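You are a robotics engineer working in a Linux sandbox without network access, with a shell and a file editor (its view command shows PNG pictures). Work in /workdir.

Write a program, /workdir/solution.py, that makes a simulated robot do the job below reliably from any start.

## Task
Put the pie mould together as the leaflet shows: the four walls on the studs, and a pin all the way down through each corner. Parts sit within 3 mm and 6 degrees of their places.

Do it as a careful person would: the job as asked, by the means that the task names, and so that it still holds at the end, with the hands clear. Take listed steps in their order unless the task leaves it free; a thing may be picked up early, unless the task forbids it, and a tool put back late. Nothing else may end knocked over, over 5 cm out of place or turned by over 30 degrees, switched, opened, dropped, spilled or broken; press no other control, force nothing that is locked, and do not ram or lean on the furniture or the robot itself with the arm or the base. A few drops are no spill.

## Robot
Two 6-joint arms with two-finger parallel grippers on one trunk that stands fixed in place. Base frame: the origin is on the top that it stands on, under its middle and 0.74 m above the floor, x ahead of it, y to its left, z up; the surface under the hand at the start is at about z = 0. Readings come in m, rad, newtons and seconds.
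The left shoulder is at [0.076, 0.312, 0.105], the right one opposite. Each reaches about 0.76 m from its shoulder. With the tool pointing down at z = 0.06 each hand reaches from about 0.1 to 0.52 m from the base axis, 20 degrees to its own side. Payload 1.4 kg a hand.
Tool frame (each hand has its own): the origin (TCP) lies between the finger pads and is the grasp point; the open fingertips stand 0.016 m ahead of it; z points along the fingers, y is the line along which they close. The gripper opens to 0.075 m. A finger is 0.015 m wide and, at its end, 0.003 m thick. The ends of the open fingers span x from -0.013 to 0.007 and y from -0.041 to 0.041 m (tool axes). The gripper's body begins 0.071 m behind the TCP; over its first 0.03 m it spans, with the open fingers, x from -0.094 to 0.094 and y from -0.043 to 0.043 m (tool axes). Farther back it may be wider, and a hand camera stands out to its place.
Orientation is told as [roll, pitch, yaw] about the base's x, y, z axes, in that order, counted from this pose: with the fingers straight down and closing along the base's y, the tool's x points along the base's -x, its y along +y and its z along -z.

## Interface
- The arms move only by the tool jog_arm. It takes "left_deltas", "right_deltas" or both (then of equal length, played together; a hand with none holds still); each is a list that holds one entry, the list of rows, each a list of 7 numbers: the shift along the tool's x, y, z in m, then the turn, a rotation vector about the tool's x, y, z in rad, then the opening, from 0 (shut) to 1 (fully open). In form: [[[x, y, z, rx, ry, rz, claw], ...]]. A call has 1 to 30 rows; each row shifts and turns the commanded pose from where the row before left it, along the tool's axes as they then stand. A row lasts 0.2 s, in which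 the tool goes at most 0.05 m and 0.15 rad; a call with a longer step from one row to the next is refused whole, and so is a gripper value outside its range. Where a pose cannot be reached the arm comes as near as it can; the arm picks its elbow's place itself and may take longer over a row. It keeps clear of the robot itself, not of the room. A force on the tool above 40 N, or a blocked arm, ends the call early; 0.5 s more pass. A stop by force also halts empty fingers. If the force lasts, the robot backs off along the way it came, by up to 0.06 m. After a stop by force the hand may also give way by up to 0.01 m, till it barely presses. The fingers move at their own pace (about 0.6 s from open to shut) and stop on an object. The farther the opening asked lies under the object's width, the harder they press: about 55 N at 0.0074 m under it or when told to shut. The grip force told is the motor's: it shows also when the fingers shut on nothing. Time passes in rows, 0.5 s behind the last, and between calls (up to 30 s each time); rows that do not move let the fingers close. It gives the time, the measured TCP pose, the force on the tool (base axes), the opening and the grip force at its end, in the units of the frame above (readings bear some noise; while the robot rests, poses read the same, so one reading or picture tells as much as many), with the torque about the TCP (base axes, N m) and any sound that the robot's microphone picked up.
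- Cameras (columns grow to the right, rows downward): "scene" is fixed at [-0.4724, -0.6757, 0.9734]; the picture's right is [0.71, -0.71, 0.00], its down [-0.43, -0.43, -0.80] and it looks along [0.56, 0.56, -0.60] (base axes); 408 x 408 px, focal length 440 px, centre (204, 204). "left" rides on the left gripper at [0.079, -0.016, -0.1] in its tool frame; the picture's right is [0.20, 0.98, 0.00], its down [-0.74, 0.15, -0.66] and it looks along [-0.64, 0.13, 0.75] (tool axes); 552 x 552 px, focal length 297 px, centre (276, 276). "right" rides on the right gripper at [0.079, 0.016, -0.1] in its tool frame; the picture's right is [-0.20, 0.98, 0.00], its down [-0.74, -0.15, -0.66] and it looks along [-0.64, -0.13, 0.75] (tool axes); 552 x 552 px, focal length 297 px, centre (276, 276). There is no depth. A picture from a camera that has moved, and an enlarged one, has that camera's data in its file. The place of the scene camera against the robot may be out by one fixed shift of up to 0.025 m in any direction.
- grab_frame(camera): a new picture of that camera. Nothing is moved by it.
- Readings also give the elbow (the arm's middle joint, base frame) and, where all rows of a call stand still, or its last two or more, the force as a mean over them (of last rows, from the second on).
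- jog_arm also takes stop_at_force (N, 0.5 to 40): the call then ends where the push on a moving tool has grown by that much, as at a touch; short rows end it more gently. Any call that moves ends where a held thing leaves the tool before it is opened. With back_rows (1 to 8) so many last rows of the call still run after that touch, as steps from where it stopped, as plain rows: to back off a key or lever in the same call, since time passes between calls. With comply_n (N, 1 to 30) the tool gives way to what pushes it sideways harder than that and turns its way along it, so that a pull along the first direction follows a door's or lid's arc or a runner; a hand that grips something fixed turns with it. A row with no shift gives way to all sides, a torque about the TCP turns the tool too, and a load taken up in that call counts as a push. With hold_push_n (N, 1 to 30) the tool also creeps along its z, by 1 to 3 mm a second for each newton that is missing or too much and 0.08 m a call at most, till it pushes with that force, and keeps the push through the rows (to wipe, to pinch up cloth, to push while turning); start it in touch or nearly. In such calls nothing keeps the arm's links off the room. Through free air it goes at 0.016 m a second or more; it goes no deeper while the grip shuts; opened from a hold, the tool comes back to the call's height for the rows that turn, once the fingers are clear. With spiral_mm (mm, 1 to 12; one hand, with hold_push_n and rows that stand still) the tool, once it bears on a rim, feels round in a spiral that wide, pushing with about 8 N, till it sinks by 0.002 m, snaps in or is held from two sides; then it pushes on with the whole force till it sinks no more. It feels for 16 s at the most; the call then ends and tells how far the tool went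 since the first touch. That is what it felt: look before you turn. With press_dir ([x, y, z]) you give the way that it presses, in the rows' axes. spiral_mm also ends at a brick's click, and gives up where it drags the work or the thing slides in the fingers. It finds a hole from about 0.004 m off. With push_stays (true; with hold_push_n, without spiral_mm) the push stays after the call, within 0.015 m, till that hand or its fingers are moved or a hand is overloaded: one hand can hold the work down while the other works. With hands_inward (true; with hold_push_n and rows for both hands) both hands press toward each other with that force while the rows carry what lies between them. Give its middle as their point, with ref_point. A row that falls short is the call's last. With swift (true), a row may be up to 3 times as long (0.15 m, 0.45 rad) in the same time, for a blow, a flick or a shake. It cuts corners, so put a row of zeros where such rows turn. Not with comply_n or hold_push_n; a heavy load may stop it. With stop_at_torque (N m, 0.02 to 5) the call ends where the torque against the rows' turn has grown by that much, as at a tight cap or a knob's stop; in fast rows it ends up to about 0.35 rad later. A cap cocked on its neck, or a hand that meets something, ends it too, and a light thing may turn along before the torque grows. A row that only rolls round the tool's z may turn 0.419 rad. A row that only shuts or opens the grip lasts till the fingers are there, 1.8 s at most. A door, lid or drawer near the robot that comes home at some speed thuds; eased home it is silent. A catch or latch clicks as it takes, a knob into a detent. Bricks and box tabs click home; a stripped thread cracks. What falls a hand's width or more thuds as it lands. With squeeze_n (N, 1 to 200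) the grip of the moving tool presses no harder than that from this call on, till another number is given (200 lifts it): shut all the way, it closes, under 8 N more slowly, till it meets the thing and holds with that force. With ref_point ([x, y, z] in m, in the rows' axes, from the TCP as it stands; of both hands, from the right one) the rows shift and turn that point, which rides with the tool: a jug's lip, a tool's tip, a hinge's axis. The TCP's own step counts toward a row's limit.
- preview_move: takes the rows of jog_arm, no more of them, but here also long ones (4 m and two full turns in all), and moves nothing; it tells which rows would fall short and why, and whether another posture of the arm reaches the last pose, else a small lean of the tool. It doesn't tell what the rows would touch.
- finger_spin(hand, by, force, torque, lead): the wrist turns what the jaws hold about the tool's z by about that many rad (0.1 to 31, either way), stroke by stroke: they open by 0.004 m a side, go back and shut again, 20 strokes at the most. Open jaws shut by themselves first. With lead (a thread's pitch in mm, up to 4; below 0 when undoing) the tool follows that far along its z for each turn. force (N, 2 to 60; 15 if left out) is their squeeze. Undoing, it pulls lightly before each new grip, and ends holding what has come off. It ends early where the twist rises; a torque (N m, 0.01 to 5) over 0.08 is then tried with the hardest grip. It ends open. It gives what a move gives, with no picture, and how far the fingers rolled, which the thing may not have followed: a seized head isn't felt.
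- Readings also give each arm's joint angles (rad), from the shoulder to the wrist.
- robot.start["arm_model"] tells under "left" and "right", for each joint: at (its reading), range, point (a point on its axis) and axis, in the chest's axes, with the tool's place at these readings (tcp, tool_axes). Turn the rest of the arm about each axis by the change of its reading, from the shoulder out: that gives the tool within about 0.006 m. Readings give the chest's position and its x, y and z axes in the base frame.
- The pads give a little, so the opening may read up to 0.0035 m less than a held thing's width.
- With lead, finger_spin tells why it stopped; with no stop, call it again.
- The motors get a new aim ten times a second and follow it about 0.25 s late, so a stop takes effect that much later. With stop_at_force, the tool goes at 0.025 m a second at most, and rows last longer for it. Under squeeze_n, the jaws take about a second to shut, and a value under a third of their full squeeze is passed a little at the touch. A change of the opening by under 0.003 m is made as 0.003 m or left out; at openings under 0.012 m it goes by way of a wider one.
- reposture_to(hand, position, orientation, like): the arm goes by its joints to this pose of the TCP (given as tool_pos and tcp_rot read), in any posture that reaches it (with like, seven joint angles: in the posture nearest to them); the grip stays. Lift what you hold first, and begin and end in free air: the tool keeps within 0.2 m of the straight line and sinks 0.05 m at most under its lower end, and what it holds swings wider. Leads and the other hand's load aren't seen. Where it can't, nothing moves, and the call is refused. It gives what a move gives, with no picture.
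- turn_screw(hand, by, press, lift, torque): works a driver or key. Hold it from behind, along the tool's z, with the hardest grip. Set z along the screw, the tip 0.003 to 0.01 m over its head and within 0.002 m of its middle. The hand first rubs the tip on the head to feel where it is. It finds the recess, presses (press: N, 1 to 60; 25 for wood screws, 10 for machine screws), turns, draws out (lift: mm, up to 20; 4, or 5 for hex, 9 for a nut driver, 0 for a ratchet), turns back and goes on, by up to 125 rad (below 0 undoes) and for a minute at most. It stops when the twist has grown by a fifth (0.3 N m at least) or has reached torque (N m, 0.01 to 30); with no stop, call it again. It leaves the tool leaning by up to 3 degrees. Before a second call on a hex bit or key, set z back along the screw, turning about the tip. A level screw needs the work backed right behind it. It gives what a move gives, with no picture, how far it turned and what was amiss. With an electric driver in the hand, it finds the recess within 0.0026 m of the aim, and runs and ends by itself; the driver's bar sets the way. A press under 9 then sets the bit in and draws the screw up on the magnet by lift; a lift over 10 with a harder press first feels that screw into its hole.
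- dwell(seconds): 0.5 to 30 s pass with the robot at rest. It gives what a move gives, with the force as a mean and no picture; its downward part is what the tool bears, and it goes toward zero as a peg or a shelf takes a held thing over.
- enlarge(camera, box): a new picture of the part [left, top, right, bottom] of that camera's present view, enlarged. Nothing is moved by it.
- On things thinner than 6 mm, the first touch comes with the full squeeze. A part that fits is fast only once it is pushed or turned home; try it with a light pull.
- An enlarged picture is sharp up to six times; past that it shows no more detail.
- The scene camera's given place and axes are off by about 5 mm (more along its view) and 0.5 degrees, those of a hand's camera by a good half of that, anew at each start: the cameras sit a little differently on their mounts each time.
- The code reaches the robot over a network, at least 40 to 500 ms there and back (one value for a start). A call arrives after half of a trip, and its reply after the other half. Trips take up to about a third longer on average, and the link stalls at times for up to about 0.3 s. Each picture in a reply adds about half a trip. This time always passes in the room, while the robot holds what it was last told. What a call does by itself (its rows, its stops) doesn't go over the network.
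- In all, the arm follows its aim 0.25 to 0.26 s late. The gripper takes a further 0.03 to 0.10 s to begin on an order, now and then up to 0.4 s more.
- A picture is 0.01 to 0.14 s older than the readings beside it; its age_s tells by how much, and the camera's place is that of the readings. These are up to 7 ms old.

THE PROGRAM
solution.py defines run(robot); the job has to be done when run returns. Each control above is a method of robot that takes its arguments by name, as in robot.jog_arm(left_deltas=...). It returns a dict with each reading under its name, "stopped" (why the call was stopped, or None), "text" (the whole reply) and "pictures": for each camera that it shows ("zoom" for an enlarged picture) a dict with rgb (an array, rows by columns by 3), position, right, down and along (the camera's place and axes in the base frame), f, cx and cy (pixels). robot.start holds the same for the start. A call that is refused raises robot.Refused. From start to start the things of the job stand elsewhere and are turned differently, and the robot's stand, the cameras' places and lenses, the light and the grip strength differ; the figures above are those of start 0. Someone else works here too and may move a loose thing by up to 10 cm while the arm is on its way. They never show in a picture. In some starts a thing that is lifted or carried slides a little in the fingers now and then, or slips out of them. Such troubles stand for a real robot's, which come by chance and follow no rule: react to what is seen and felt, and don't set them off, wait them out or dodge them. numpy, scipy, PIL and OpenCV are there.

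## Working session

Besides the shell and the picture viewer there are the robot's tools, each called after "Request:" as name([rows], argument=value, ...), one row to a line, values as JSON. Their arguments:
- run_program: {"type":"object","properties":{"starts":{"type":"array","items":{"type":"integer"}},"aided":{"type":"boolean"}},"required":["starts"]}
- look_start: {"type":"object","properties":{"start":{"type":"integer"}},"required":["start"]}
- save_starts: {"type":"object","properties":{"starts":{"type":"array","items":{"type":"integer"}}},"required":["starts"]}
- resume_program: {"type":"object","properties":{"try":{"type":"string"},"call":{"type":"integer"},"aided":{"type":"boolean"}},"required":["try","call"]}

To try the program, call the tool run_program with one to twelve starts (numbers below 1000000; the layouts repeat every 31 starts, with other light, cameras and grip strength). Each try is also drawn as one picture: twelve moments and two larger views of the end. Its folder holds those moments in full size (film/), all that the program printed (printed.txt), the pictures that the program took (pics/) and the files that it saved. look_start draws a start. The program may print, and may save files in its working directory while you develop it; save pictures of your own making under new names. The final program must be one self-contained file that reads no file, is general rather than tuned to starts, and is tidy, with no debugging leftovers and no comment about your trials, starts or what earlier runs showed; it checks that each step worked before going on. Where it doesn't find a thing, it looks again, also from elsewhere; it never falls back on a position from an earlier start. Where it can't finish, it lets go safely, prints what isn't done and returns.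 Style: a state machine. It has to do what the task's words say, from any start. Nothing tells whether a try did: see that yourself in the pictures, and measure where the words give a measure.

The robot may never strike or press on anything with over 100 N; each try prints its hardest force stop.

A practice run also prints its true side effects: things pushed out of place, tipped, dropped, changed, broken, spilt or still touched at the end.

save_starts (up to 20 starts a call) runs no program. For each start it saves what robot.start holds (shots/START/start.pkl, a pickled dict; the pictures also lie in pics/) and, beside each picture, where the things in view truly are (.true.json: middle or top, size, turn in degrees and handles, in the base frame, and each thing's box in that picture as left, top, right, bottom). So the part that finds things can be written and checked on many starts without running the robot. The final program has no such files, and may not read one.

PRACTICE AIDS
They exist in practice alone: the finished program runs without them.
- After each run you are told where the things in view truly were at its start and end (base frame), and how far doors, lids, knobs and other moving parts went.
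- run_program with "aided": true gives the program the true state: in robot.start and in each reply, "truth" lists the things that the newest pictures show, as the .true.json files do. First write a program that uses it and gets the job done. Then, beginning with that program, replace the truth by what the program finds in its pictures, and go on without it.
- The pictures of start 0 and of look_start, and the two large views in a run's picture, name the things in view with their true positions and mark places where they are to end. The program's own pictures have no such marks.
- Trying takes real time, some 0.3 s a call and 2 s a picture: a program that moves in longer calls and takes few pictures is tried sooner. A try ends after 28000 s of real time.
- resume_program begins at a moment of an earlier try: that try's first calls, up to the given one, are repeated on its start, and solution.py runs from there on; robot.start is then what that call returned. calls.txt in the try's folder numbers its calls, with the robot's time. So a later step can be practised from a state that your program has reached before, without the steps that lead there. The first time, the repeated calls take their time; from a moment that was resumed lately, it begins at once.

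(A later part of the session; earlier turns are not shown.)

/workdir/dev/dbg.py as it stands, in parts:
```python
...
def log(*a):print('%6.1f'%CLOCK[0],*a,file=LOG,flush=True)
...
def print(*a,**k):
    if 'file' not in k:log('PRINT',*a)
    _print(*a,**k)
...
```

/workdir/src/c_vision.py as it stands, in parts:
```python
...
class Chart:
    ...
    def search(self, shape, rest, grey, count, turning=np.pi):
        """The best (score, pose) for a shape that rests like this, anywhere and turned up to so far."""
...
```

```bash
cd /workdir; grep -v "route\|glide" runs/033_start185/log.txt | awk '$1>640 && $1<1480' | grep -v "pin[0-9]* q\|short7 q" | cut -c1-130 | head -170
```

```text
 649.1    grip l 0 -> 0.0024 51.7
 651.5 LINE_UP short7 left slot 1 cost 0.8 grip[8.0 0.4 53.5 173.9 0.0 -46.6] 0.034
 655.7    v110 l x1.0 floor0 q0.46 n425 d[-2.6 0.9 2.9 0.7 -0.3 -0.1] 
 671.9    v111 r x3.2 floor0 q0.18 n209 UNSEEN d[0.3 0.0 0.6 -0.2 -0.1 0.3] 
 683.1    v112 r x1.0 floor0 q0.43 n645 d[1.0 1.0 1.5 0.7 -0.6 -0.1] 
 683.1    v113 l x1.5 floor0 q0.48 n247 d[-0.2 1.2 0.7 0.4 -0.2 -0.4] 
 690.8    v114 r x3.2 floor0 q0.37 n300 UNSEEN d[0.5 -0.1 -0.2 0.4 -0.0 0.1] 
 690.8    v115 l x1.5 floor0 q0.48 n240 d[-0.6 0.5 0.0 0.1 -0.1 -0.0] 
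 690.8 LOWER
 697.2 PRINT Setback in lower: the short wall does not go down.
 697.2 RECOVER
 704.3 LINE_UP short7 left slot 1 cost 0.8 grip[8.0 0.4 53.5 173.9 0.0 -46.6] 0.034
 706.2    v117 l x1.0 floor0 q0.53 n409 d[0.4 0.8 1.7 0.5 -0.4 -0.2] 
 721.3    v118 r x3.3 floor0 q0.42 n284 UNSEEN d[2.5 0.4 1.7 0.5 -0.6 0.1] 
 721.3    v119 l x1.5 floor0 q0.49 n243 d[-0.3 1.7 0.8 0.3 -0.2 -0.5] 
 729.1    v120 r x3.4 floor0 q0.42 n277 UNSEEN d[-0.6 1.0 -0.3 0.6 0.2 0.2] 
 729.1    v121 l x1.5 floor0 q0.47 n238 d[-1.1 0.1 0.0 -0.0 0.1 0.0] 
 738.0    v122 r x3.4 floor0 q0.41 n285 UNSEEN d[-0.4 0.8 -0.1 0.6 0.2 0.1] 
 738.0    v123 l x1.5 floor0 q0.48 n240 d[-0.3 0.2 0.0 -0.0 -0.0 -0.0] 
 738.0 LOWER
 744.8 PRINT Setback in lower: the short wall does not go down.
 744.8 RECOVER
 752.2 LINE_UP short7 left slot 1 cost 0.8 grip[8.0 0.4 53.5 173.9 0.0 -46.6] 0.034
 754.2    v125 l x1.0 floor0 q0.51 n413 d[0.2 0.5 1.7 0.2 -0.4 -0.1] 
 767.3    v126 r x2.9 floor0 q0.27 n336 UNSEEN d[1.2 0.9 2.5 0.4 -0.3 0.1] 
 767.3    v127 l x1.5 floor0 q0.49 n244 d[-0.9 0.2 0.2 0.2 -0.1 -0.4] 
 775.9    v128 r x3.0 floor0 q0.27 n314 UNSEEN d[-1.3 0.4 0.5 0.2 0.2 0.1] 
 775.9    v129 l x1.5 floor0 q0.46 n241 d[0.4 0.6 -0.4 -0.1 -0.0 -0.0] 
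 785.8    v130 r x3.0 floor0 q0.26 n313 UNSEEN d[-0.8 0.7 0.6 0.4 0.2 0.1] 
 785.8    v131 l x1.5 floor0 q0.48 n238 d[-0.4 0.1 -0.1 0.0 0.1 0.1] 
 793.6    v132 r x3.0 floor0 q0.27 n310 UNSEEN d[-0.8 0.3 0.8 0.3 0.0 0.2] 
 793.6    v133 l x1.5 floor0 q0.48 n239 d[-0.5 -0.1 -0.1 0.0 -0.1 0.1] 
 793.6 LOWER
 800.1 PRINT Setback in lower: the short wall does not go down.
 800.1 RECOVER
 807.1 LINE_UP short7 left slot 1 cost 0.8 grip[8.0 0.4 53.5 173.9 0.0 -46.6] 0.034
 809.1    v135 l x1.0 floor0 q0.50 n408 d[0.6 1.0 1.4 0.4 -0.4 -0.2] 
 822.5    v136 r x2.5 floor0 q0.30 n324 UNSEEN d[2.2 1.1 0.2 0.3 -0.5 -0.3] 
 822.5    v137 l x1.5 floor0 q0.49 n247 d[-0.1 1.4 0.7 0.2 -0.1 -0.4] 
 830.6    v138 r x2.6 floor0 q0.25 n294 UNSEEN d[0.0 1.0 -0.8 0.2 -0.1 -0.3] 
 830.6    v139 l x1.5 floor0 q0.47 n238 d[-1.1 -0.0 -0.2 -0.1 0.1 0.0] 
 838.7    v140 r x2.6 floor0 q0.25 n290 UNSEEN d[-0.3 1.3 -0.4 0.1 -0.3 -0.2] 
 838.7    v141 l x1.5 floor0 q0.47 n239 d[0.1 0.2 0.0 -0.0 -0.1 0.0] 
 838.7 LOWER
 844.9    v142 r x2.8 floor0 q0.29 n264 UNSEEN d[0.6 0.6 -0.3 0.2 -0.0 -0.2] 
 844.9    v143 l x1.5 floor0 q0.46 n221 d[0.1 0.3 -0.3 -0.1 -0.2 0.0] 
 844.9    berth short7 1 -0.3 -0.4 -0.2 0.2 0.1 0.1
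 850.3    grip l 0.02 -> 0.0204 0.0
 852.6 CHECK
 852.6    v144 r x2.2 floor0 q0.26 n259 UNSEEN d[0.4 0.7 -0.1 0.1 -0.1 -0.5] 
 852.6    sits v144 short7 True q0.63 n139 d[0.4 0.9 -0.4 0.5 -0.3 -0.2] spin -90
 852.6 FETCH pin9 left slot 0 cost 1.8 grip[-6.4 0.0 8.0 0.0 150.0 0.0] 0.026
 863.9    v145 l x1.7 parts board2 q0.54 n142 d[-1.2 0.4 -1.4 0.4 0.4 0.1] 
 863.9   grasp left pin9 grip[-6.4 0.0 8.0 0.0 150.0 0.0] 0.026 up
 877.1    grip l 0 -> 0.0032 51.9
 884.2 LINE_UP pin9 left slot 0 cost 1.8 grip[-6.4 0.0 8.0 0.0 150.0 0.0] 0.026
 891.3    v148 l x1.0 floor0 q0.44 n220 d[-2.1 1.9 -0.9 0.3 0.4 0.7] 
 891.3    v148 l x1.0 long5 q0.54 n46 d[0.3 1.1 -0.0 -0.1 -0.0 -0.4] 
 891.3    v148 l x1.0 short6 q0.67 n160 d[0.9 -0.3 1.3 0.0 -0.6 1.7] 
 906.1    v149 r x1.8 floor0 q0.49 n277 d[0.7 0.5 -0.2 -0.2 0.1 0.3] 
 906.1    v149 r x1.8 long5 q0.71 n55 d[0.2 -0.1 -0.0 -0.0 0.1 0.2] 
 906.1    v149 r x1.8 short6 q0.56 n160 d[-0.1 -0.4 0.2 -0.1 0.2 0.3] 
 906.1    v150 l x1.6 floor0 q0.54 n298 d[1.0 -0.9 0.2 -0.1 0.1 0.1] 
 906.1    v150 l x1.6 long5 q0.54 n59 d[-0.0 0.4 0.0 0.0 -0.0 -0.3] 
 906.1    v150 l x1.6 short6 q0.65 n179 d[-0.1 0.1 0.2 0.4 -0.1 0.2] 
 906.1 LOWER
 912.1    v151 r x1.9 floor0 q0.47 n316 d[0.1 0.2 0.2 0.0 -0.0 -0.0] 
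 912.1    v152 l x1.6 floor0 q0.55 n292 d[0.4 0.1 0.2 -0.0 0.0 0.1] 
 922.5    grip l 0.02 -> 0.0202 0.0
 924.9 CHECK
 924.9    v153 r x1.9 floor0 q0.45 n311 d[0.0 -0.4 0.1 0.1 -0.0 -0.3] 
 924.9    sits v153 pin9 True q0.58 n55 d[-0.0 0.2 0.4 0.0 0.5 8.2] spin 180
 924.9 FETCH pin11 right slot 1 cost 2.6 grip[6.4 0.0 8.0 173.9 0.0 -46.6] 0.026
 937.3    v154 r x1.5 parts board1 q0.50 n125 d[-3.0 -1.3 -0.9 -0.3 0.3 -0.1] 
 937.3   grasp right pin11 grip[6.4 0.0 8.0 173.9 0.0 -46.6] 0.026 up
 950.6    grip r 0 -> 0.0034 52.3
 957.5 LINE_UP pin11 right slot 1 cost 2.9 grip[6.4 0.0 8.0 173.9 0.0 -46.6] 0.026
 967.2    v157 r x1.0 floor0 q0.42 n609 UNSEEN d[0.6 -2.3 -0.9 -0.8 0.0 0.6] 
 967.2    v157 r x1.0 long4 q0.53 n141 d[1.1 3.9 -1.5 0.0 -0.2 0.6] 
 967.2    v157 r x1.0 short6 q0.45 n163 d[-4.2 1.1 2.2 0.3 0.2 -0.1] 
 977.9    v158 l x3.9 floor0 q0.38 n295 UNSEEN d[1.8 0.3 -1.0 0.0 -0.2 -0.2] 
 977.9    v158 l x3.9 long4 q0.23 n57 UNSEEN d[-1.8 0.4 1.8 -0.5 0.8 -0.2] 
 977.9    v158 l x3.9 short6 q0.59 n132 d[0.6 -1.9 -1.3 -0.2 0.1 0.2] 
 977.9    v159 r x1.6 floor0 q0.50 n474 d[0.5 -0.2 0.7 -0.5 -0.2 -0.1] 
 977.9    v159 r x1.6 long4 q0.35 n132 UNSEEN d[0.0 1.7 0.1 1.1 -0.1 -0.2] 
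 977.9    v159 r x1.6 short6 q0.51 n169 d[0.1 0.0 -0.3 -0.1 0.1 -0.1] 
 986.5    v160 l x3.9 floor0 q0.41 n302 UNSEEN d[0.2 -0.4 0.1 0.0 -0.1 -0.1] 
 986.5    v160 l x3.9 long4 q0.21 n54 UNSEEN d[-1.9 -1.0 -0.1 -0.4 0.5 0.3] 
 986.5    v160 l x3.9 short6 q0.56 n148 d[-0.0 -0.0 -0.2 -0.0 -0.0 0.0] 
 986.5    v161 r x1.6 floor0 q0.50 n481 d[0.0 0.0 0.1 -0.3 -0.0 0.0] 
 986.5    v161 r x1.6 long4 q0.36 n126 UNSEEN d[-0.0 1.5 0.1 0.9 -0.1 -0.1] 
 986.5    v161 r x1.6 short6 q0.52 n176 d[-0.0 0.1 -0.1 -0.0 0.1 -0.1] 
 986.5 LOWER
 993.6    v162 l x4.0 floor0 q0.39 n352 UNSEEN d[0.2 -0.8 0.0 -0.2 0.1 -0.0] 
 993.6    v163 r x1.6 floor0 q0.41 n446 UNSEEN d[0.1 -1.0 -0.0 0.0 -0.3 -0.2] 
 993.6 PRINT Setback in lower: the mould floor is not where it should be.
 993.6 RECOVER
1003.5 LINE_UP pin11 right slot 2 cost 2.9 grip[6.4 0.0 8.0 173.9 0.0 -46.6] 0.026
1007.7    v165 r x1.0 floor0 q0.65 n132 d[0.6 -1.9 -0.2 -0.1 -0.2 -0.2] 
1007.7    v165 r x1.0 long5 q0.78 n49 d[-0.8 0.2 0.1 -0.1 0.0 0.3] 
1018.0    v166 l x1.9 floor0 q0.47 n785 d[3.4 0.4 -0.6 -0.2 -0.2 -0.0] 
1018.0    v166 l x1.9 long5 q0.61 n233 d[-0.1 0.1 0.3 0.4 0.0 -0.1] 
1018.0    v167 r x1.6 floor0 q0.64 n160 d[0.3 -0.6 -0.7 -0.1 -0.0 0.0] 
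1018.0    v167 r x1.6 long5 q0.72 n44 d[-0.1 0.0 -0.0 0.1 0.0 -0.0] 
1018.0 LOWER
1024.7    v168 l x2.1 floor0 q0.51 n525 d[0.1 -0.2 0.0 -0.1 0.1 0.1] 
1024.7    v169 r x1.6 floor0 q0.61 n181 d[0.2 -0.2 -0.2 -0.1 -0.0 -0.1] 
1034.2    grip r 0.02 -> 0.0203 0.0
1036.6 CHECK
1036.6    v170 l x2.2 floor0 q0.49 n532 d[0.1 -0.2 -0.1 -0.0 -0.0 -0.1] 
1036.6    sits v170 pin11 True q0.62 n54 d[-0.4 0.0 -0.9 -0.0 0.1 -2.2] spin 150
1036.6 FETCH pin8 right slot 1 cost 2.1 grip[6.4 0.0 8.0 173.9 0.0 -46.6] 0.026
1046.1    v171 r x1.9 parts board1 q0.47 n140 d[-0.6 -1.0 0.3 -0.1 -0.1 -0.2] 
1046.1   grasp right pin8 grip[6.4 0.0 8.0 173.9 0.0 -46.6] 0.026 up
1062.1    grip r 0 -> 0.0034 51.5
1069.1 LINE_UP pin8 right slot 1 cost 2.1 grip[6.4 0.0 8.0 173.9 0.0 -46.6] 0.026
1073.7    v174 r x1.0 floor0 q0.41 n284 UNSEEN d[0.5 -2.4 -0.1 -0.4 0.3 0.2] 
1073.7    v174 r x1.0 long4 q0.21 n58 UNSEEN d[-1.3 3.5 -0.1 1.3 0.1 0.6] 
1073.7    v174 r x1.0 short6 q0.52 n148 d[-2.5 0.0 -0.0 0.6 0.4 0.2] 
1087.7    v175 l x3.2 floor0 q0.44 n313 d[0.5 0.7 0.2 0.2 0.2 -0.4] 
1087.7    v175 l x3.2 long4 q0.37 n63 UNSEEN d[-0.4 0.5 0.4 -0.3 0.1 -0.2] 
1087.7    v175 l x3.2 short6 q0.57 n147 d[0.1 -0.6 -0.1 -0.6 -0.1 -0.4] 
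1087.7    v176 r x1.5 floor0 q0.35 n306 UNSEEN d[0.6 0.0 0.8 -0.3 0.0 0.2] 
1087.7    v176 r x1.5 long4 q0.22 n64 UNSEEN d[-0.4 0.8 0.0 -0.5 0.1 -0.8] 
1087.7    v176 r x1.5 short6 q0.50 n165 d[0.1 0.7 -0.2 0.3 0.2 -0.0] 
1087.7 LOWER
1094.8    v177 l x3.3 floor0 q0.50 n370 d[-0.1 -0.1 0.1 0.1 -0.0 -0.0] 
1094.8    v178 r x1.5 floor0 q0.31 n286 UNSEEN d[1.2 -0.6 0.7 -0.1 -0.3 -0.1] 
1105.5    grip r 0.02 -> 0.0204 0.0
1107.9 CHECK
1107.9    v179 l x3.3 floor0 q0.52 n375 d[-0.1 -0.9 -0.3 -0.4 0.2 0.0] 
1107.9    sits v179 pin8 True q0.61 n53 d[-0.4 0.2 -0.8 0.3 -0.1 4.5] spin 0
1107.9 FETCH pin10 left slot 3 cost 7.0 grip[-2.5 0.0 8.5 0.0 180.0 0.0] 0.026
1118.0    v180 l x1.7 parts board2 q0.51 n109 d[-3.8 -0.6 -1.8 -0.2 0.5 0.3] 
1118.0   grasp left pin10 grip[-2.5 0.0 8.5 0.0 180.0 0.0] 0.026 up
1137.0    grip l 0 -> 0.0034 51.5
1144.1 LINE_UP pin10 left slot 3 cost 7.1 grip[-2.5 0.0 8.5 0.0 180.0 0.0] 0.026
1150.7    v183 l x1.0 floor0 q0.42 n666 d[-1.5 0.9 0.4 0.2 0.4 0.1] 
1150.7    v183 l x1.0 long4 q0.58 n230 d[-3.0 0.7 0.2 -1.0 -0.5 3.3] 
1158.4    v184 r x1.0 floor0 q0.00 n0 UNSEEN d[0.0 0.0 -0.0 -0.0 0.0 0.0] 
1158.4    v184 r x1.0 long4 q0.00 n0 UNSEEN d[0.0 0.0 0.0 -0.0 -0.0 0.0] 
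1164.5    v185 r x1.0 floor0 q0.48 n850 d[1.6 0.3 0.8 0.2 -0.5 0.1] 
1164.5    v185 r x1.0 long4 q0.26 n240 UNSEEN d[2.0 -0.0 0.6 -0.1 -0.1 0.6] 
1164.5    v186 l x1.8 floor0 q0.43 n754 d[-0.4 0.0 -0.0 0.1 -0.0 0.1] 
1164.5    v186 l x1.8 long4 q0.56 n240 d[-0.7 -0.4 0.2 -0.0 -0.6 0.0] 
1175.5    v187 r x2.1 floor0 q0.37 n429 UNSEEN d[0.2 -0.2 -0.2 0.1 0.1 0.0] 
1175.5    v187 r x2.1 long4 q0.20 n157 UNSEEN d[0.4 -0.7 0.6 -0.2 -0.2 -0.3] 
1175.5    v188 l x1.8 floor0 q0.41 n817 UNSEEN d[-0.9 0.5 -0.4 0.1 0.1 0.1] 
1175.5    v188 l x1.8 long4 q0.53 n220 d[-1.0 0.1 0.6 0.0 -0.6 -0.0] 
1175.5 PRINT Setback in line_up: the mould floor is not where it should be.
1175.5 RECOVER
1184.9 SET_ASIDE pin10 left slot 3 cost 7.1 grip[-2.5 0.0 8.5 0.0 180.0 0.0] 0.026
1202.6    v190 r x2.7 parts board2 q0.47 n68 d[1.1 1.8 3.9 0.3 -0.5 0.3] 
1202.6    v191 l x1.0 parts board2 q0.61 n187 d[-0.8 -0.1 -1.5 -0.1 0.3 -0.2] 
1211.6    berth pin10 None -32.6 -334.9 -1.5 -0.2 -0.3 -133.4
1213.0    grip l 0.023 -> 0.0231 0.1
1215.3 FETCH pin10 left slot 3 cost 6.9 grip[-2.5 0.0 8.5 0.0 180.0 0.0] 0.026
1225.1    v192 l x1.8 parts board2 q0.60 n112 d[-3.6 1.6 -1.5 0.1 0.4 0.0] 
1225.1   grasp left pin10 grip[-2.5 0.0 8.5 0.0 180.0 0.0] 0.026 up
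1237.1    grip l 0 -> 0.0034 52.1
1244.3 LINE_UP pin10 left slot 3 cost 7.1 grip[-2.5 0.0 8.5 0.0 180.0 0.0] 0.026
1253.8    v195 l x1.0 floor0 q0.57 n669 d[0.2 1.5 1.0 0.2 -0.2 0.2] 
1273.6    v196 r x2.3 floor0 q0.31 n570 UNSEEN d[2.9 -0.9 -1.6 0.1 -0.8 -0.1] 
1273.6    v197 l x1.8 floor0 q0.47 n741 d[-0.8 -0.1 0.2 -0.0 0.1 0.0] 
1285.2    v198 r x2.3 floor0 q0.33 n572 UNSEEN d[-0.1 -0.5 -0.7 0.1 -0.2 -0.1] 
1285.2    v199 l x1.8 floor0 q0.49 n731 d[-0.3 -0.5 -0.2 -0.0 -0.1 0.1] 
1285.2 LOWER
1293.9    v200 r x2.4 floor0 q0.31 n561 UNSEEN d[-0.2 -0.4 -0.7 0.2 -0.1 -0.0] 
1293.9    v201 l x1.8 floor0 q0.45 n674 d[-0.0 -0.6 -0.0 0.1 -0.1 0.0] 
1305.5    grip l 0.02 -> 0.0204 0.0
```

```bash
cd /workdir; cat src/d_filter.py; cat dev/ov.py
```

```text
# ------------------------------------------------------------------ what is known, and how well

JOINT_OFFSET = np.array([0.7, 0.8, 0.9, 3.0, 2.4, 3.4]) * DEG
JOINT_WANDER = np.array([0.08, 0.12, 0.15, 0.25, 0.2, 0.25]) * DEG


class Body:
    """Something with an uncertain pose relative to its parent (None: the base frame)."""

    def __init__(self, belief, parent, T, cov, shape=None):
        self.parent, self.local, self.shape, self.slot = parent, T, shape, None
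        self.block = belief.add(self, cov)

    @property
    def pose(self):
        return self.local if self.parent is None else self.parent.pose @ self.local

    def motion(self, size):
        """How its pose (as a twist in the base frame) depends on the filter's states."""
        J = np.zeros((6, size)) if self.parent is None else self.parent.motion(size)
        J[:, self.block] += adjoint(self.pose)
        return J

    def correct(self, change):
        self.local = self.local @ from_twist(change[self.block])


class Arm:
    """An arm whose true joint angles are its readings, a fixed offset and a part that wanders."""

    def __init__(self, belief, name, q):
        self.name, self.side, self.q, self.belief = name, SIDES[name], q, belief
        self.offset, self.wander = np.zeros(6), np.zeros(6)
        self.block = belief.add(self, np.diag(np.r_[JOINT_OFFSET, JOINT_WANDER] ** 2))
        self.stand = Body(belief, None, shift(z=-2 * MM) @ turn(Y, -0.5 * DEG),
                          spread((11, 6, 3), (0.45, 0.55, 0.01)))
        self.camera = Body(belief, self, MOUNTS[name], spread(3, 0.35))
        self.opening, self.load = FULL_OPENING, None

    @property
    def error(self):
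        return self.offset + self.wander

    @property
    def pose(self):
        return self.pose_at(self.q)

    def pose_at(self, q):
        return self.stand.pose @ forward(self.side, q + self.error)

    def solve(self, T):
        """The joint readings at which the tool truly stands at T."""
        return inverse(self.side, inv(self.stand.pose) @ T) - self.error

    def hand(self):
        """Balls of the hand and what it holds, in the tool frame."""
        balls = hand_balls(self.side, self.opening)
        if self.load is None:
            return balls
        return np.vstack([balls, carry(self.load.local, self.load.shape.balls)])

    def balls(self, q, hand):
        return carry(self.stand.pose, arm_balls(self.side, q + self.error, hand))

    def motion(self, size):
        frames = joint_frames(self.side, self.q + self.error)
        screws = [adjoint(self.stand.pose @ frame)[:, 3 + axis] for frame, (axis, _) in zip(frames, LINKS)]
        J = self.stand.motion(size)
        J[:, self.block] = np.tile(np.transpose(screws), 2)
        return J

    def correct(self, change):
        self.offset = self.offset + change[self.block][:6]
        self.wander = self.wander + change[self.block][6:]

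    def stumble(self):
        """Allow that the joints have wandered much farther than they mostly do."""
        self.belief.fade(self.block[6:], 1, np.diag((4 * JOINT_WANDER) ** 2))

    def moved_to(self, q):
        kept = np.exp(-norm(q - self.q) / 1.5 - 0.003)
        self.q, self.wander = q, kept * self.wander
        self.belief.fade(self.block[6:], kept, np.diag(JOINT_WANDER ** 2) * (1 - kept ** 2))


class Belief:
    """Kalman filter over the errors of all arms and bodies."""

    def __init__(self):
        self.members, self.cov = [], np.zeros((0, 0))

    def add(self, member, cov):
        block = len(self.cov) + np.arange(len(cov))
        self.members.append(member)
        self.cov = np.pad(self.cov, (0, len(cov)))
        self.fade(block, 0, cov)
        return block

    def fade(self, block, kept, cov):
        self.cov[block] *= kept
        self.cov[:, block] *= kept
        self.cov[np.ix_(block, block)] += cov

    def put(self, body, parent, T, cov):
        body.parent, body.local = parent, T
        self.fade(body.block, 0, cov)

    def loosen(self, body, cov):
        self.fade(body.block, 1, cov)

    def relate(self, a, b):
        """b's pose in a's frame, and how its twist depends on the states."""
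        size = len(self.cov)
        return inv(a.pose) @ b.pose, adjoint(inv(b.pose)) @ (b.motion(size) - a.motion(size))

    def doubt(self, a, b):
        G = self.relate(a, b)[1]
        return G @ self.cov @ G.T

    def fuse(self, a, b, fit):
        """Take in a measurement of b's pose, made with a taken to be where it is believed."""
        measured = inv(a.pose) @ fit.pose
        damping = np.linalg.inv(np.eye(6) + fit.information @ spread(0.12, 0.08))
        information, gradient = damping @ fit.information, damping @ fit.gradient
        change = np.zeros(len(self.cov))
        for _ in range(3):
            T, G = self.relate(a, b)
            miss = to_twist(inv(measured) @ T) - G @ change
            step = self.gain(G, information) @ (gradient - information @ miss) - change
            change += step
            for member in self.members:
                member.correct(step)
        self.learn(G, information)

    def gain(self, G, information):
        return self.cov @ G.T @ np.linalg.inv(np.eye(6) + information @ G @ self.cov @ G.T)

    def learn(self, G, information):
        cov = self.cov - self.gain(G, information) @ information @ G @ self.cov
        self.cov = (cov + cov.T) / 2
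exec(open('/workdir/dev/lib.py').read())
# ov.py cols run:view[r|p] ...
ims=[];lab=[];D={}
for a in sys.argv[2:]:
    r,vs=a.split(':');D=loadrun(r.replace('.','_start'))
    for x in vs.split(','):ims.append(overlay(D[int(x.rstrip('rp'))],1,'prior' if 'p' in x else 'pose','r' not in x));lab.append(r+':'+x)
mont(ims,int(sys.argv[1]),'/workdir/tmp/a.png',lab)
```

```bash
cd /workdir; python dev/ov.py 3 033.185:58,59,60,67,76,77,94,157,185 && echo ok; grep -v "route\|glide" runs/033_start185/log.txt | awk '$1>1300 && $1<1560' | cut -c1-130 | head -70;  awk '$1>350 && $1<440' runs/033_start185/log.txt | grep "glide\|route"
```

```text
ok
1305.5    grip l 0.02 -> 0.0204 0.0
1307.8 CHECK
1307.8    v202 r x2.4 floor0 q0.30 n532 UNSEEN d[-0.2 -0.5 -0.7 0.2 -0.1 -0.1] 
1307.8    sits v202 pin10 True q0.43 n63 d[-0.5 1.9 -0.1 0.6 0.1 3.2] spin -150
1307.8 TURN_RING
1307.8   turning pin10 spin -150 right grip[0.0 -6.4 8.0 -110.4 110.4 29.6] 0.044 by -30
1330.8    v203 r x2.0 floor0 q0.30 n442 UNSEEN d[1.1 0.9 -0.9 0.6 -0.0 -0.4] 
1330.8    v203 r x2.0 pin10 q0.47 n61 d[-1.0 -0.2 -0.1 0.0 0.0 -3.8] 
1330.8   turning pin10 spin -154 right grip[0.0 -6.4 8.0 -110.4 110.4 29.6] 0.044 by -26
1336.7    v204 r x1.0 pin10 q0.59 n55 d[0.2 -0.0 -0.1 -0.1 0.5 -10.1] 
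1344.5 PRINT Setback in turn_ring: the right hand does not get down.
1344.5 RECOVER
1346.9 TURN_RING
1346.9   turning pin11 spin 150 right grip[-0.2 0.0 9.3 -0.0 -165.0 -0.0] 0.026 by 30
1350.6    v205 r x1.8 floor0 q0.35 n359 UNSEEN d[0.7 -0.5 0.4 -0.6 0.1 -1.0] 
1350.6    v205 r x1.8 pin11 q0.52 n56 d[-0.8 1.1 1.1 0.3 0.1 -3.8] 
1350.6   turning pin11 spin 146 right grip[-0.2 0.0 9.3 -0.0 -165.0 -0.0] 0.026 by 34
1359.3    v206 r x1.0 pin11 q0.59 n37 d[-1.9 0.6 -0.0 0.1 0.3 1.5] 
1365.4    grip r 0 -> 0.0034 51.7
1371.1    grip r 0.026 -> 0.0265 0.0
1376.8    v207 r x1.9 floor0 q0.51 n397 d[0.3 -0.4 1.1 -0.3 0.1 -0.3] 
1376.8    v207 r x1.9 pin11 q0.61 n54 d[0.8 -0.2 -0.2 1.7 0.6 0.5] 
1376.8 TURN_RING
1376.8   turning pin10 spin -164 right grip[0.0 -4.6 8.0 -119.3 119.3 15.7] 0.044 by -16
1381.8    v208 r x1.6 floor0 q0.37 n654 UNSEEN d[-0.3 -1.9 -2.6 0.3 0.1 0.0] 
1381.8    v208 r x1.6 pin10 q0.49 n60 d[-0.6 0.2 -0.5 0.7 0.5 8.0] 
1381.8   turning pin10 spin -156 right grip[0.0 -6.4 8.0 -110.4 110.4 29.6] 0.044 by -24
1388.6    v209 r x1.0 pin10 q0.53 n53 d[0.3 1.4 -0.4 0.6 -0.2 -0.4] 
1396.0    grip r 0 -> 0.021 52.1
1399.9    grip r 0.044 -> 0.044 0.2
1404.8    v210 r x2.1 floor0 q0.36 n693 UNSEEN d[-0.8 -2.1 -0.9 0.6 0.4 -0.1] 
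1404.8    v210 r x2.1 pin10 q0.60 n60 d[-0.1 0.1 -0.1 -0.5 0.6 0.7] 
1404.8 INSPECT
1419.3    v211 l x1.0 floor0 q0.47 n888 d[1.6 -0.1 -0.7 -0.1 0.2 -0.2] 
1419.3    sits v211 long4 False q0.69 n137 d[2.4 -0.6 7.1 -0.1 -2.6 1.3] spin 3
1419.3    sits v211 long5 True q0.54 n198 d[0.7 0.1 0.3 0.2 0.2 0.1] spin 180
1419.3    sits v211 short6 True q0.52 n109 d[-0.4 -0.9 0.1 -0.9 1.1 0.3] spin 91
1419.3    sits v211 short7 True q0.63 n173 d[0.2 0.2 1.2 0.2 -0.3 -0.0] spin -91
1419.3    sits v211 pin8 True q0.66 n55 d[-0.5 -0.3 0.1 0.2 -0.1 8.2] spin 0
1419.3    sits v211 pin9 True q0.71 n34 d[0.1 0.5 -1.0 0.2 -0.0 -6.9] spin 180
1419.3    sits v211 pin10 True q0.60 n48 d[-1.3 -0.1 -1.6 -0.8 -0.2 2.5] spin -180
1419.3    sits v211 pin11 True q0.57 n54 d[-0.2 -0.0 -1.1 -0.3 0.2 0.7] spin -178
1431.4    v212 r x1.0 floor0 q0.40 n698 UNSEEN d[0.2 -0.7 0.4 0.4 0.3 0.4] 
1431.4    sits v212 long4 False q0.60 n259 d[3.0 0.5 7.0 0.7 -3.3 1.0] spin 3
1438.4    v213 r x1.0 floor0 q0.34 n725 UNSEEN d[-0.6 -0.1 -0.9 0.3 -0.1 0.4] 
1438.4    sits v213 long4 False q0.58 n265 d[2.4 1.5 7.5 -0.2 -3.0 0.6] spin 3
1446.2    v214 r x1.0 floor0 q0.38 n928 UNSEEN d[-0.3 -3.0 -1.2 -0.2 0.7 0.0] 
1446.2    sits v214 long4 False q0.63 n264 d[2.2 -1.2 6.5 0.2 -3.0 1.1] spin 3
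1454.5    v215 r x1.6 floor0 q0.40 n752 UNSEEN d[-3.2 -1.8 -0.2 0.0 0.1 0.1] 
1454.5    sits v215 long4 False q0.58 n230 d[0.5 -0.7 7.1 0.4 -2.7 0.8] spin 3
1454.5 PRINT Setback in inspect: the long wall does not sit in its place.
1454.5 RECOVER
1454.5 FETCH long4 left slot 0 cost 0.5 grip[4.1 0.4 52.5 178.5 0.0 -23.5] 0.034
1468.3    v216 l x1.5 floor0 q0.45 n803 d[-0.1 -0.6 0.3 0.1 -0.4 0.2] 
1468.3    v216 l x1.5 long4 q0.69 n143 d[3.5 0.5 6.7 0.5 -3.0 1.1] 
1468.3   grasp left long4 grip[4.1 0.4 52.5 178.5 0.0 -23.5] 0.034 up
1475.8    v217 l x1.0 long4 q0.66 n197 d[-2.1 1.8 1.8 0.4 0.6 -0.1] 
1484.6    grip l 0 -> 0.0027 52.1
1487.0    v218 l x1.0 long4 q0.68 n140 d[-1.9 0.8 -1.1 0.4 0.5 0.1] hold[-1.1 -0.5 1.4 0.3 -0.4 -0.1]
1487.0 LINE_UP long4 left slot 0 cost 0.7 grip[4.1 0.4 52.5 178.5 0.0 -23.5] 0.034
1492.0    v219 l x1.0 floor0 q0.49 n248 d[-0.8 0.4 1.5 -0.5 0.3 0.4] 
1492.0    v219 l x1.0 long4 q0.68 n147 d[-0.1 0.0 -0.3 0.1 -0.1 0.1] hold[-1.2 -0.4 1.7 0.3 -0.3 -0.2]
1503.2 PRINT Setback in line_up: the left hand does not get down.
1503.2 RECOVER
1506.2    v220 l x1.0 long4 q0.52 n148 d[7.9 0.8 -1.9 0.3 -9.1 0.5] hold[-1.2 -0.4 3.9 0.3 8.7 -0.5]
1506.2 SET_ASIDE long4 left slot 0 cost 0.7 grip[4.1 0.4 52.5 178.5 0.0 -23.5] 0.034
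1552.8    v221 r x2.6 floor0 q0.20 n339 UNSEEN d[-0.7 -0.2 -0.2 0.3 0.4 0.7] 
1552.8    v221 r x2.6 long4 q0.56 n280 d[12.1 1.0 4.7 0.0 -10.8 -0.1] hold[-1.1 -1.4 -1.3 0.3 19.5 -0.3]
1552.8    v222 l x1.0 floor0 q0.32 n434 UNSEEN d[-1.8 -1.6 -0.2 -0.7 0.1 0.2] 
1552.8    v222 l x1.0 long4 q0.64 n153 d[-1.8 -1.1 1.1 -0.4 0.3 -0.1] hold[-2.9 -0.9 -1.6 0.0 19.3 -0.1]
 355.6    glide r miss [-0.4 -3.9 -4.7] 1.2deg F [-0. -0. -2.]
 356.9    glide r miss [ 0.9 -2.  -0.5] 0.2deg F [-0.  0. -2.]
 358.5    glide r miss [-0.2 -1.8 -1.5] 0.4deg F [-0. -1. -2.]
 359.9    glide r miss [-0.2  0.4  0.4] 0.1deg F [-1. -0. -2.]
 359.9    route l 1 [-0.46 -0.48  2.62  0.62  1.2  -0.5 ]
 371.4    glide r miss [-0.8  0.4 -1. ] 0.2deg F [-1.  0. -0.]
 372.8    glide r miss [-0.5 -0.1 -0.1] 0.2deg F [-0. -0. -2.]
 378.1    glide r miss [-1.1  0.7  1.1] 0.4deg F [-0. -0. -1.]
 379.4    glide r miss [-1.3  0.8  1.1] 0.3deg F [ 0. -3. -3.]
 380.8    glide r miss [-0.6  0.5  1. ] 0.2deg F [-1.  0. -0.]
 386.9    glide r miss [-3.2  2.5  1.2] 1.1deg F [-2. -1. -2.]
 388.3    glide r miss [-2.9  2.4  1.3] 1.3deg F [-1. -1. -3.]
 389.6    glide r miss [-2.6  2.7  1.1] 1.1deg F [-2.  0. -1.]
 391.0    glide r miss [-2.7  2.3  1.3] 1.0deg F [-3.  0. -1.]
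 396.7    glide r miss [-4.   2.5  1.2] 1.4deg F [-3. -0. -1.]
 398.1    glide r miss [-3.9  2.6  0.6] 1.0deg F [-2.  1.  0.]
 399.4    glide r miss [-3.8  2.7  0.4] 1.3deg F [-4.  4. -1.]
 400.8    glide r miss [-3.6  2.8  0.4] 1.3deg F [-3.  3. -0.]
 406.2    glide r miss [-4.1  2.6  0.1] 1.5deg F [-4.  2. -1.]
 407.6    glide r miss [-3.7  2.7  0.1] 1.3deg F [-4.  2. -1.]
 408.9    glide r miss [-3.6  2.6  0.4] 1.2deg F [-4.  2. -1.]
 410.3    glide r miss [-3.4  2.6  0.4] 1.1deg F [-6.  2. -2.]
 416.1    glide r miss [-3.9  2.   0.3] 1.1deg F [-7.  2. -1.]
 417.5    glide r miss [-3.7  2.1  0.5] 1.1deg F [-6.  2. -2.]
 418.8    glide r miss [-3.4  2.3  0.5] 0.9deg F [-7.  2. -2.]
 420.2    glide r miss [-3.2  2.5  0.5] 1.1deg F [-8.  2. -2.]
 425.4    glide r miss [-4.   2.1  0.5] 1.2deg F [-8.  4. -1.]
 426.7    glide r miss [-3.5  2.2  0.6] 1.2deg F [-9.  2. -3.]
 428.1    glide r miss [-3.3  2.1  0.7] 1.3deg F [-8.  3. -2.]
 429.5    glide r miss [-3.2  2.2  0.7] 0.8deg F [-9.  4. -2.]
 429.5    route l 1 [ 0.8  -0.5   1.85  1.45  0.    0.  ]
 439.2    glide r miss [ 22.5 -16.7  -3.1] 10.8deg F [ 1. -0.  0.]
 439.2    route r 1 [ 1.33 -0.29  2.06  0.91  0.09  0.07]
```

View /workdir/tmp/a.png

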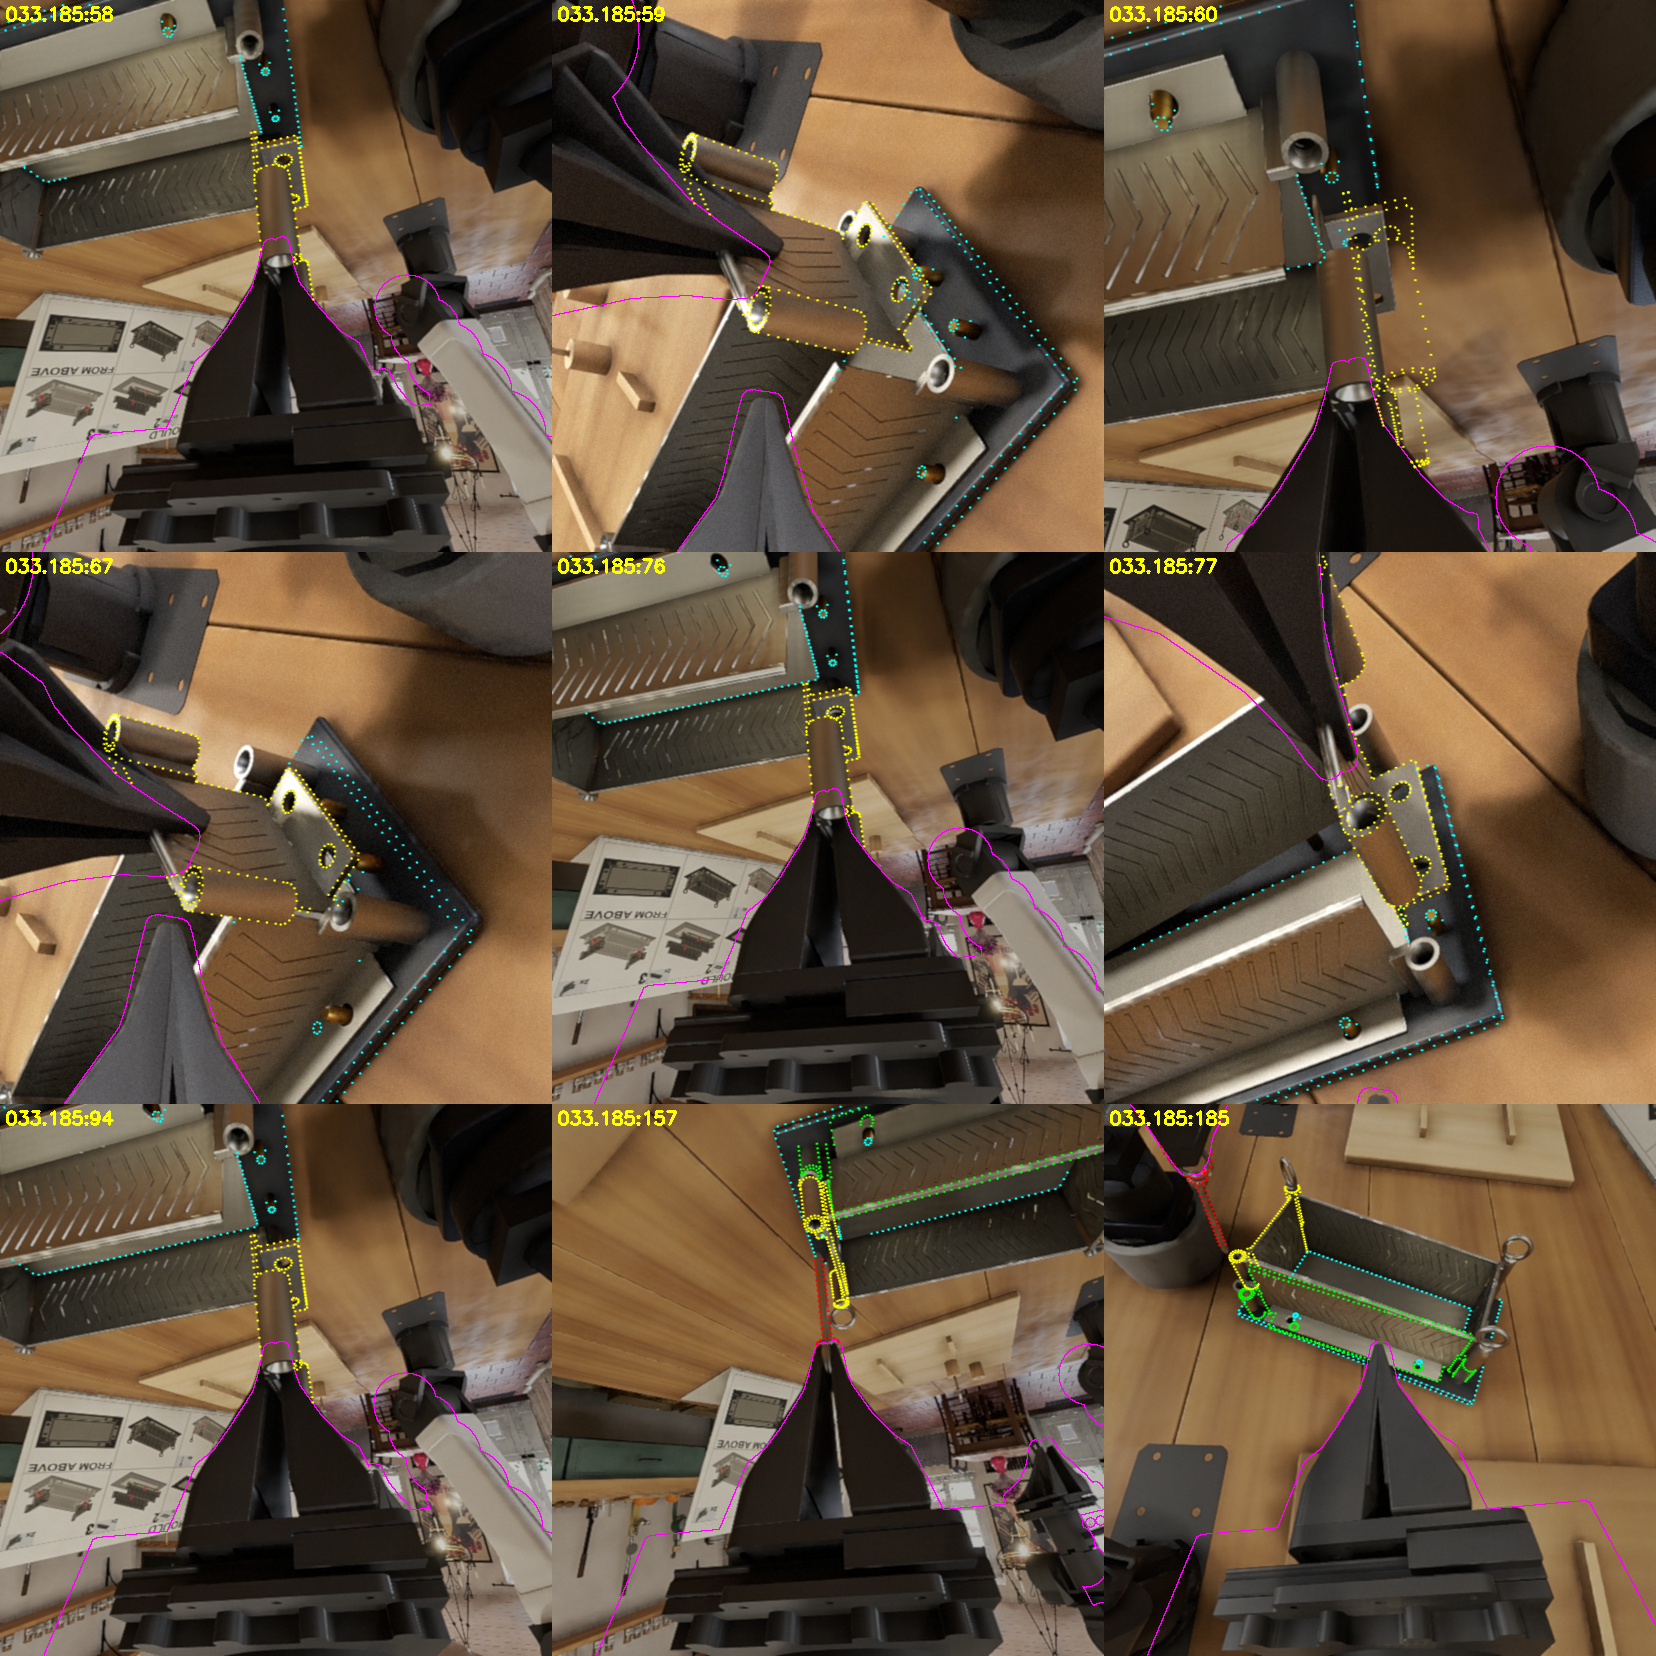

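```bash
cd /workdir; python dev/ov.py 3 033.185:53r,76r,112r,143r,158r,175r,211r,215r,216r && echo ok
```

```text
ok
```

```bash
cd /workdir; python - <<'E'
import glob,re
import numpy as np
own=[];big=[]
for f in sorted(glob.glob('/workdir/runs/0[23]*/log.txt')):
    holder=None;st=None
    for l in open(f):
        m=re.match(r'\s*([\d.]+) ([A-Z_]{4,}) ?(\w*) ?(\w*)',l)
        if m:
            st=m[2]
            if st=='LINE_UP':holder=m[4][0]
        m=re.search(r'v(\d+) (\w) x(\S+) (long|short)\d+ q(\S+) n(\d+).* d\[(.*?)\] hold\[(.*?)\]',l)
        if m and st in('LINE_UP','LOWER'):
            h=np.array(m[8].split(),float)
            if m[2]==holder:own.append((float(m[5]),int(m[6]),f[14:27],m[1]))
            if abs(h[1])>2.5:big.append((f[14:27],m[1],h[1]))
own.sort();print(len(own),own[:40]);print(big[:60])
E
```

```text
1415 [(0.1, 147, '033_start185/', '66'), (0.1, 151, '033_start185/', '70'), (0.11, 149, '033_start185/', '68'), (0.12, 151, '033_start185/', '62'), (0.13, 146, '033_start185/', '60'), (0.14, 148, '033_start185/', '64'), (0.14, 149, '033_start185/', '74'), (0.15, 144, '033_start185/', '72'), (0.31, 87, '030_start101/', '118'), (0.45, 77, '031_start175/', '28'), (0.46, 142, '033_start185/', '251'), (0.47, 78, '031_start175/', '30'), (0.5, 144, '033_start185/', '249'), (0.51, 79, '031_start175/', '32'), (0.52, 73, '032_start184/', '64'), (0.52, 91, '029_start95/l', '17'), (0.52, 142, '033_start185/', '276'), (0.53, 78, '031_start175/', '34'), (0.54, 58, '033_start190/', '64'), (0.56, 52, '020_start50/l', '23'), (0.56, 76, '033_start190/', '28'), (0.57, 73, '030_start99/l', '26'), (0.57, 114, '025_start93/l', '70'), (0.58, 44, '030_start99/l', '32'), (0.58, 103, '030_start95/l', '28'), (0.59, 72, '032_start174/', '17'), (0.59, 114, '029_start95/l',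 '39'), (0.6, 70, '032_start174/', '19'), (0.6, 70, '032_start174/', '21'), (0.6, 72, '030_start100/', '30'), (0.6, 102, '030_start95/l', '36'), (0.6, 113, '028_start125/', '53'), (0.61, 73, '029_start97/l', '26'), (0.61, 102, '030_start95/l', '30'), (0.61, 103, '025_start93/l', '74'), (0.61, 106, '025_start93/l', '76'), (0.61, 128, '033_start186/', '45'), (0.61, 129, '030_start95/l', '41'), (0.62, 78, '025_start123/', '51'), (0.62, 80, '033_start185/', '53')]
[('033_start185/', '59', np.float64(8.4)), ('033_start185/', '60', np.float64(8.4)), ('033_start185/', '61', np.float64(8.3)), ('033_start185/', '62', np.float64(8.3)), ('033_start185/', '63', np.float64(8.3)), ('033_start185/', '64', np.float64(8.3)), ('033_start185/', '65', np.float64(8.3)), ('033_start185/', '66', np.float64(8.3)), ('033_start185/', '67', np.float64(8.3)), ('033_start185/', '68', np.float64(8.3)), ('033_start185/', '69', np.float64(8.3)), ('033_start185/', '70', np.float64(8.3)), ('033_start185/', '71', np.float64(8.3)), ('033_start185/', '72', np.float64(8.3)), ('033_start185/', '73', np.float64(8.3)), ('033_start185/', '74', np.float64(8.3))]
```

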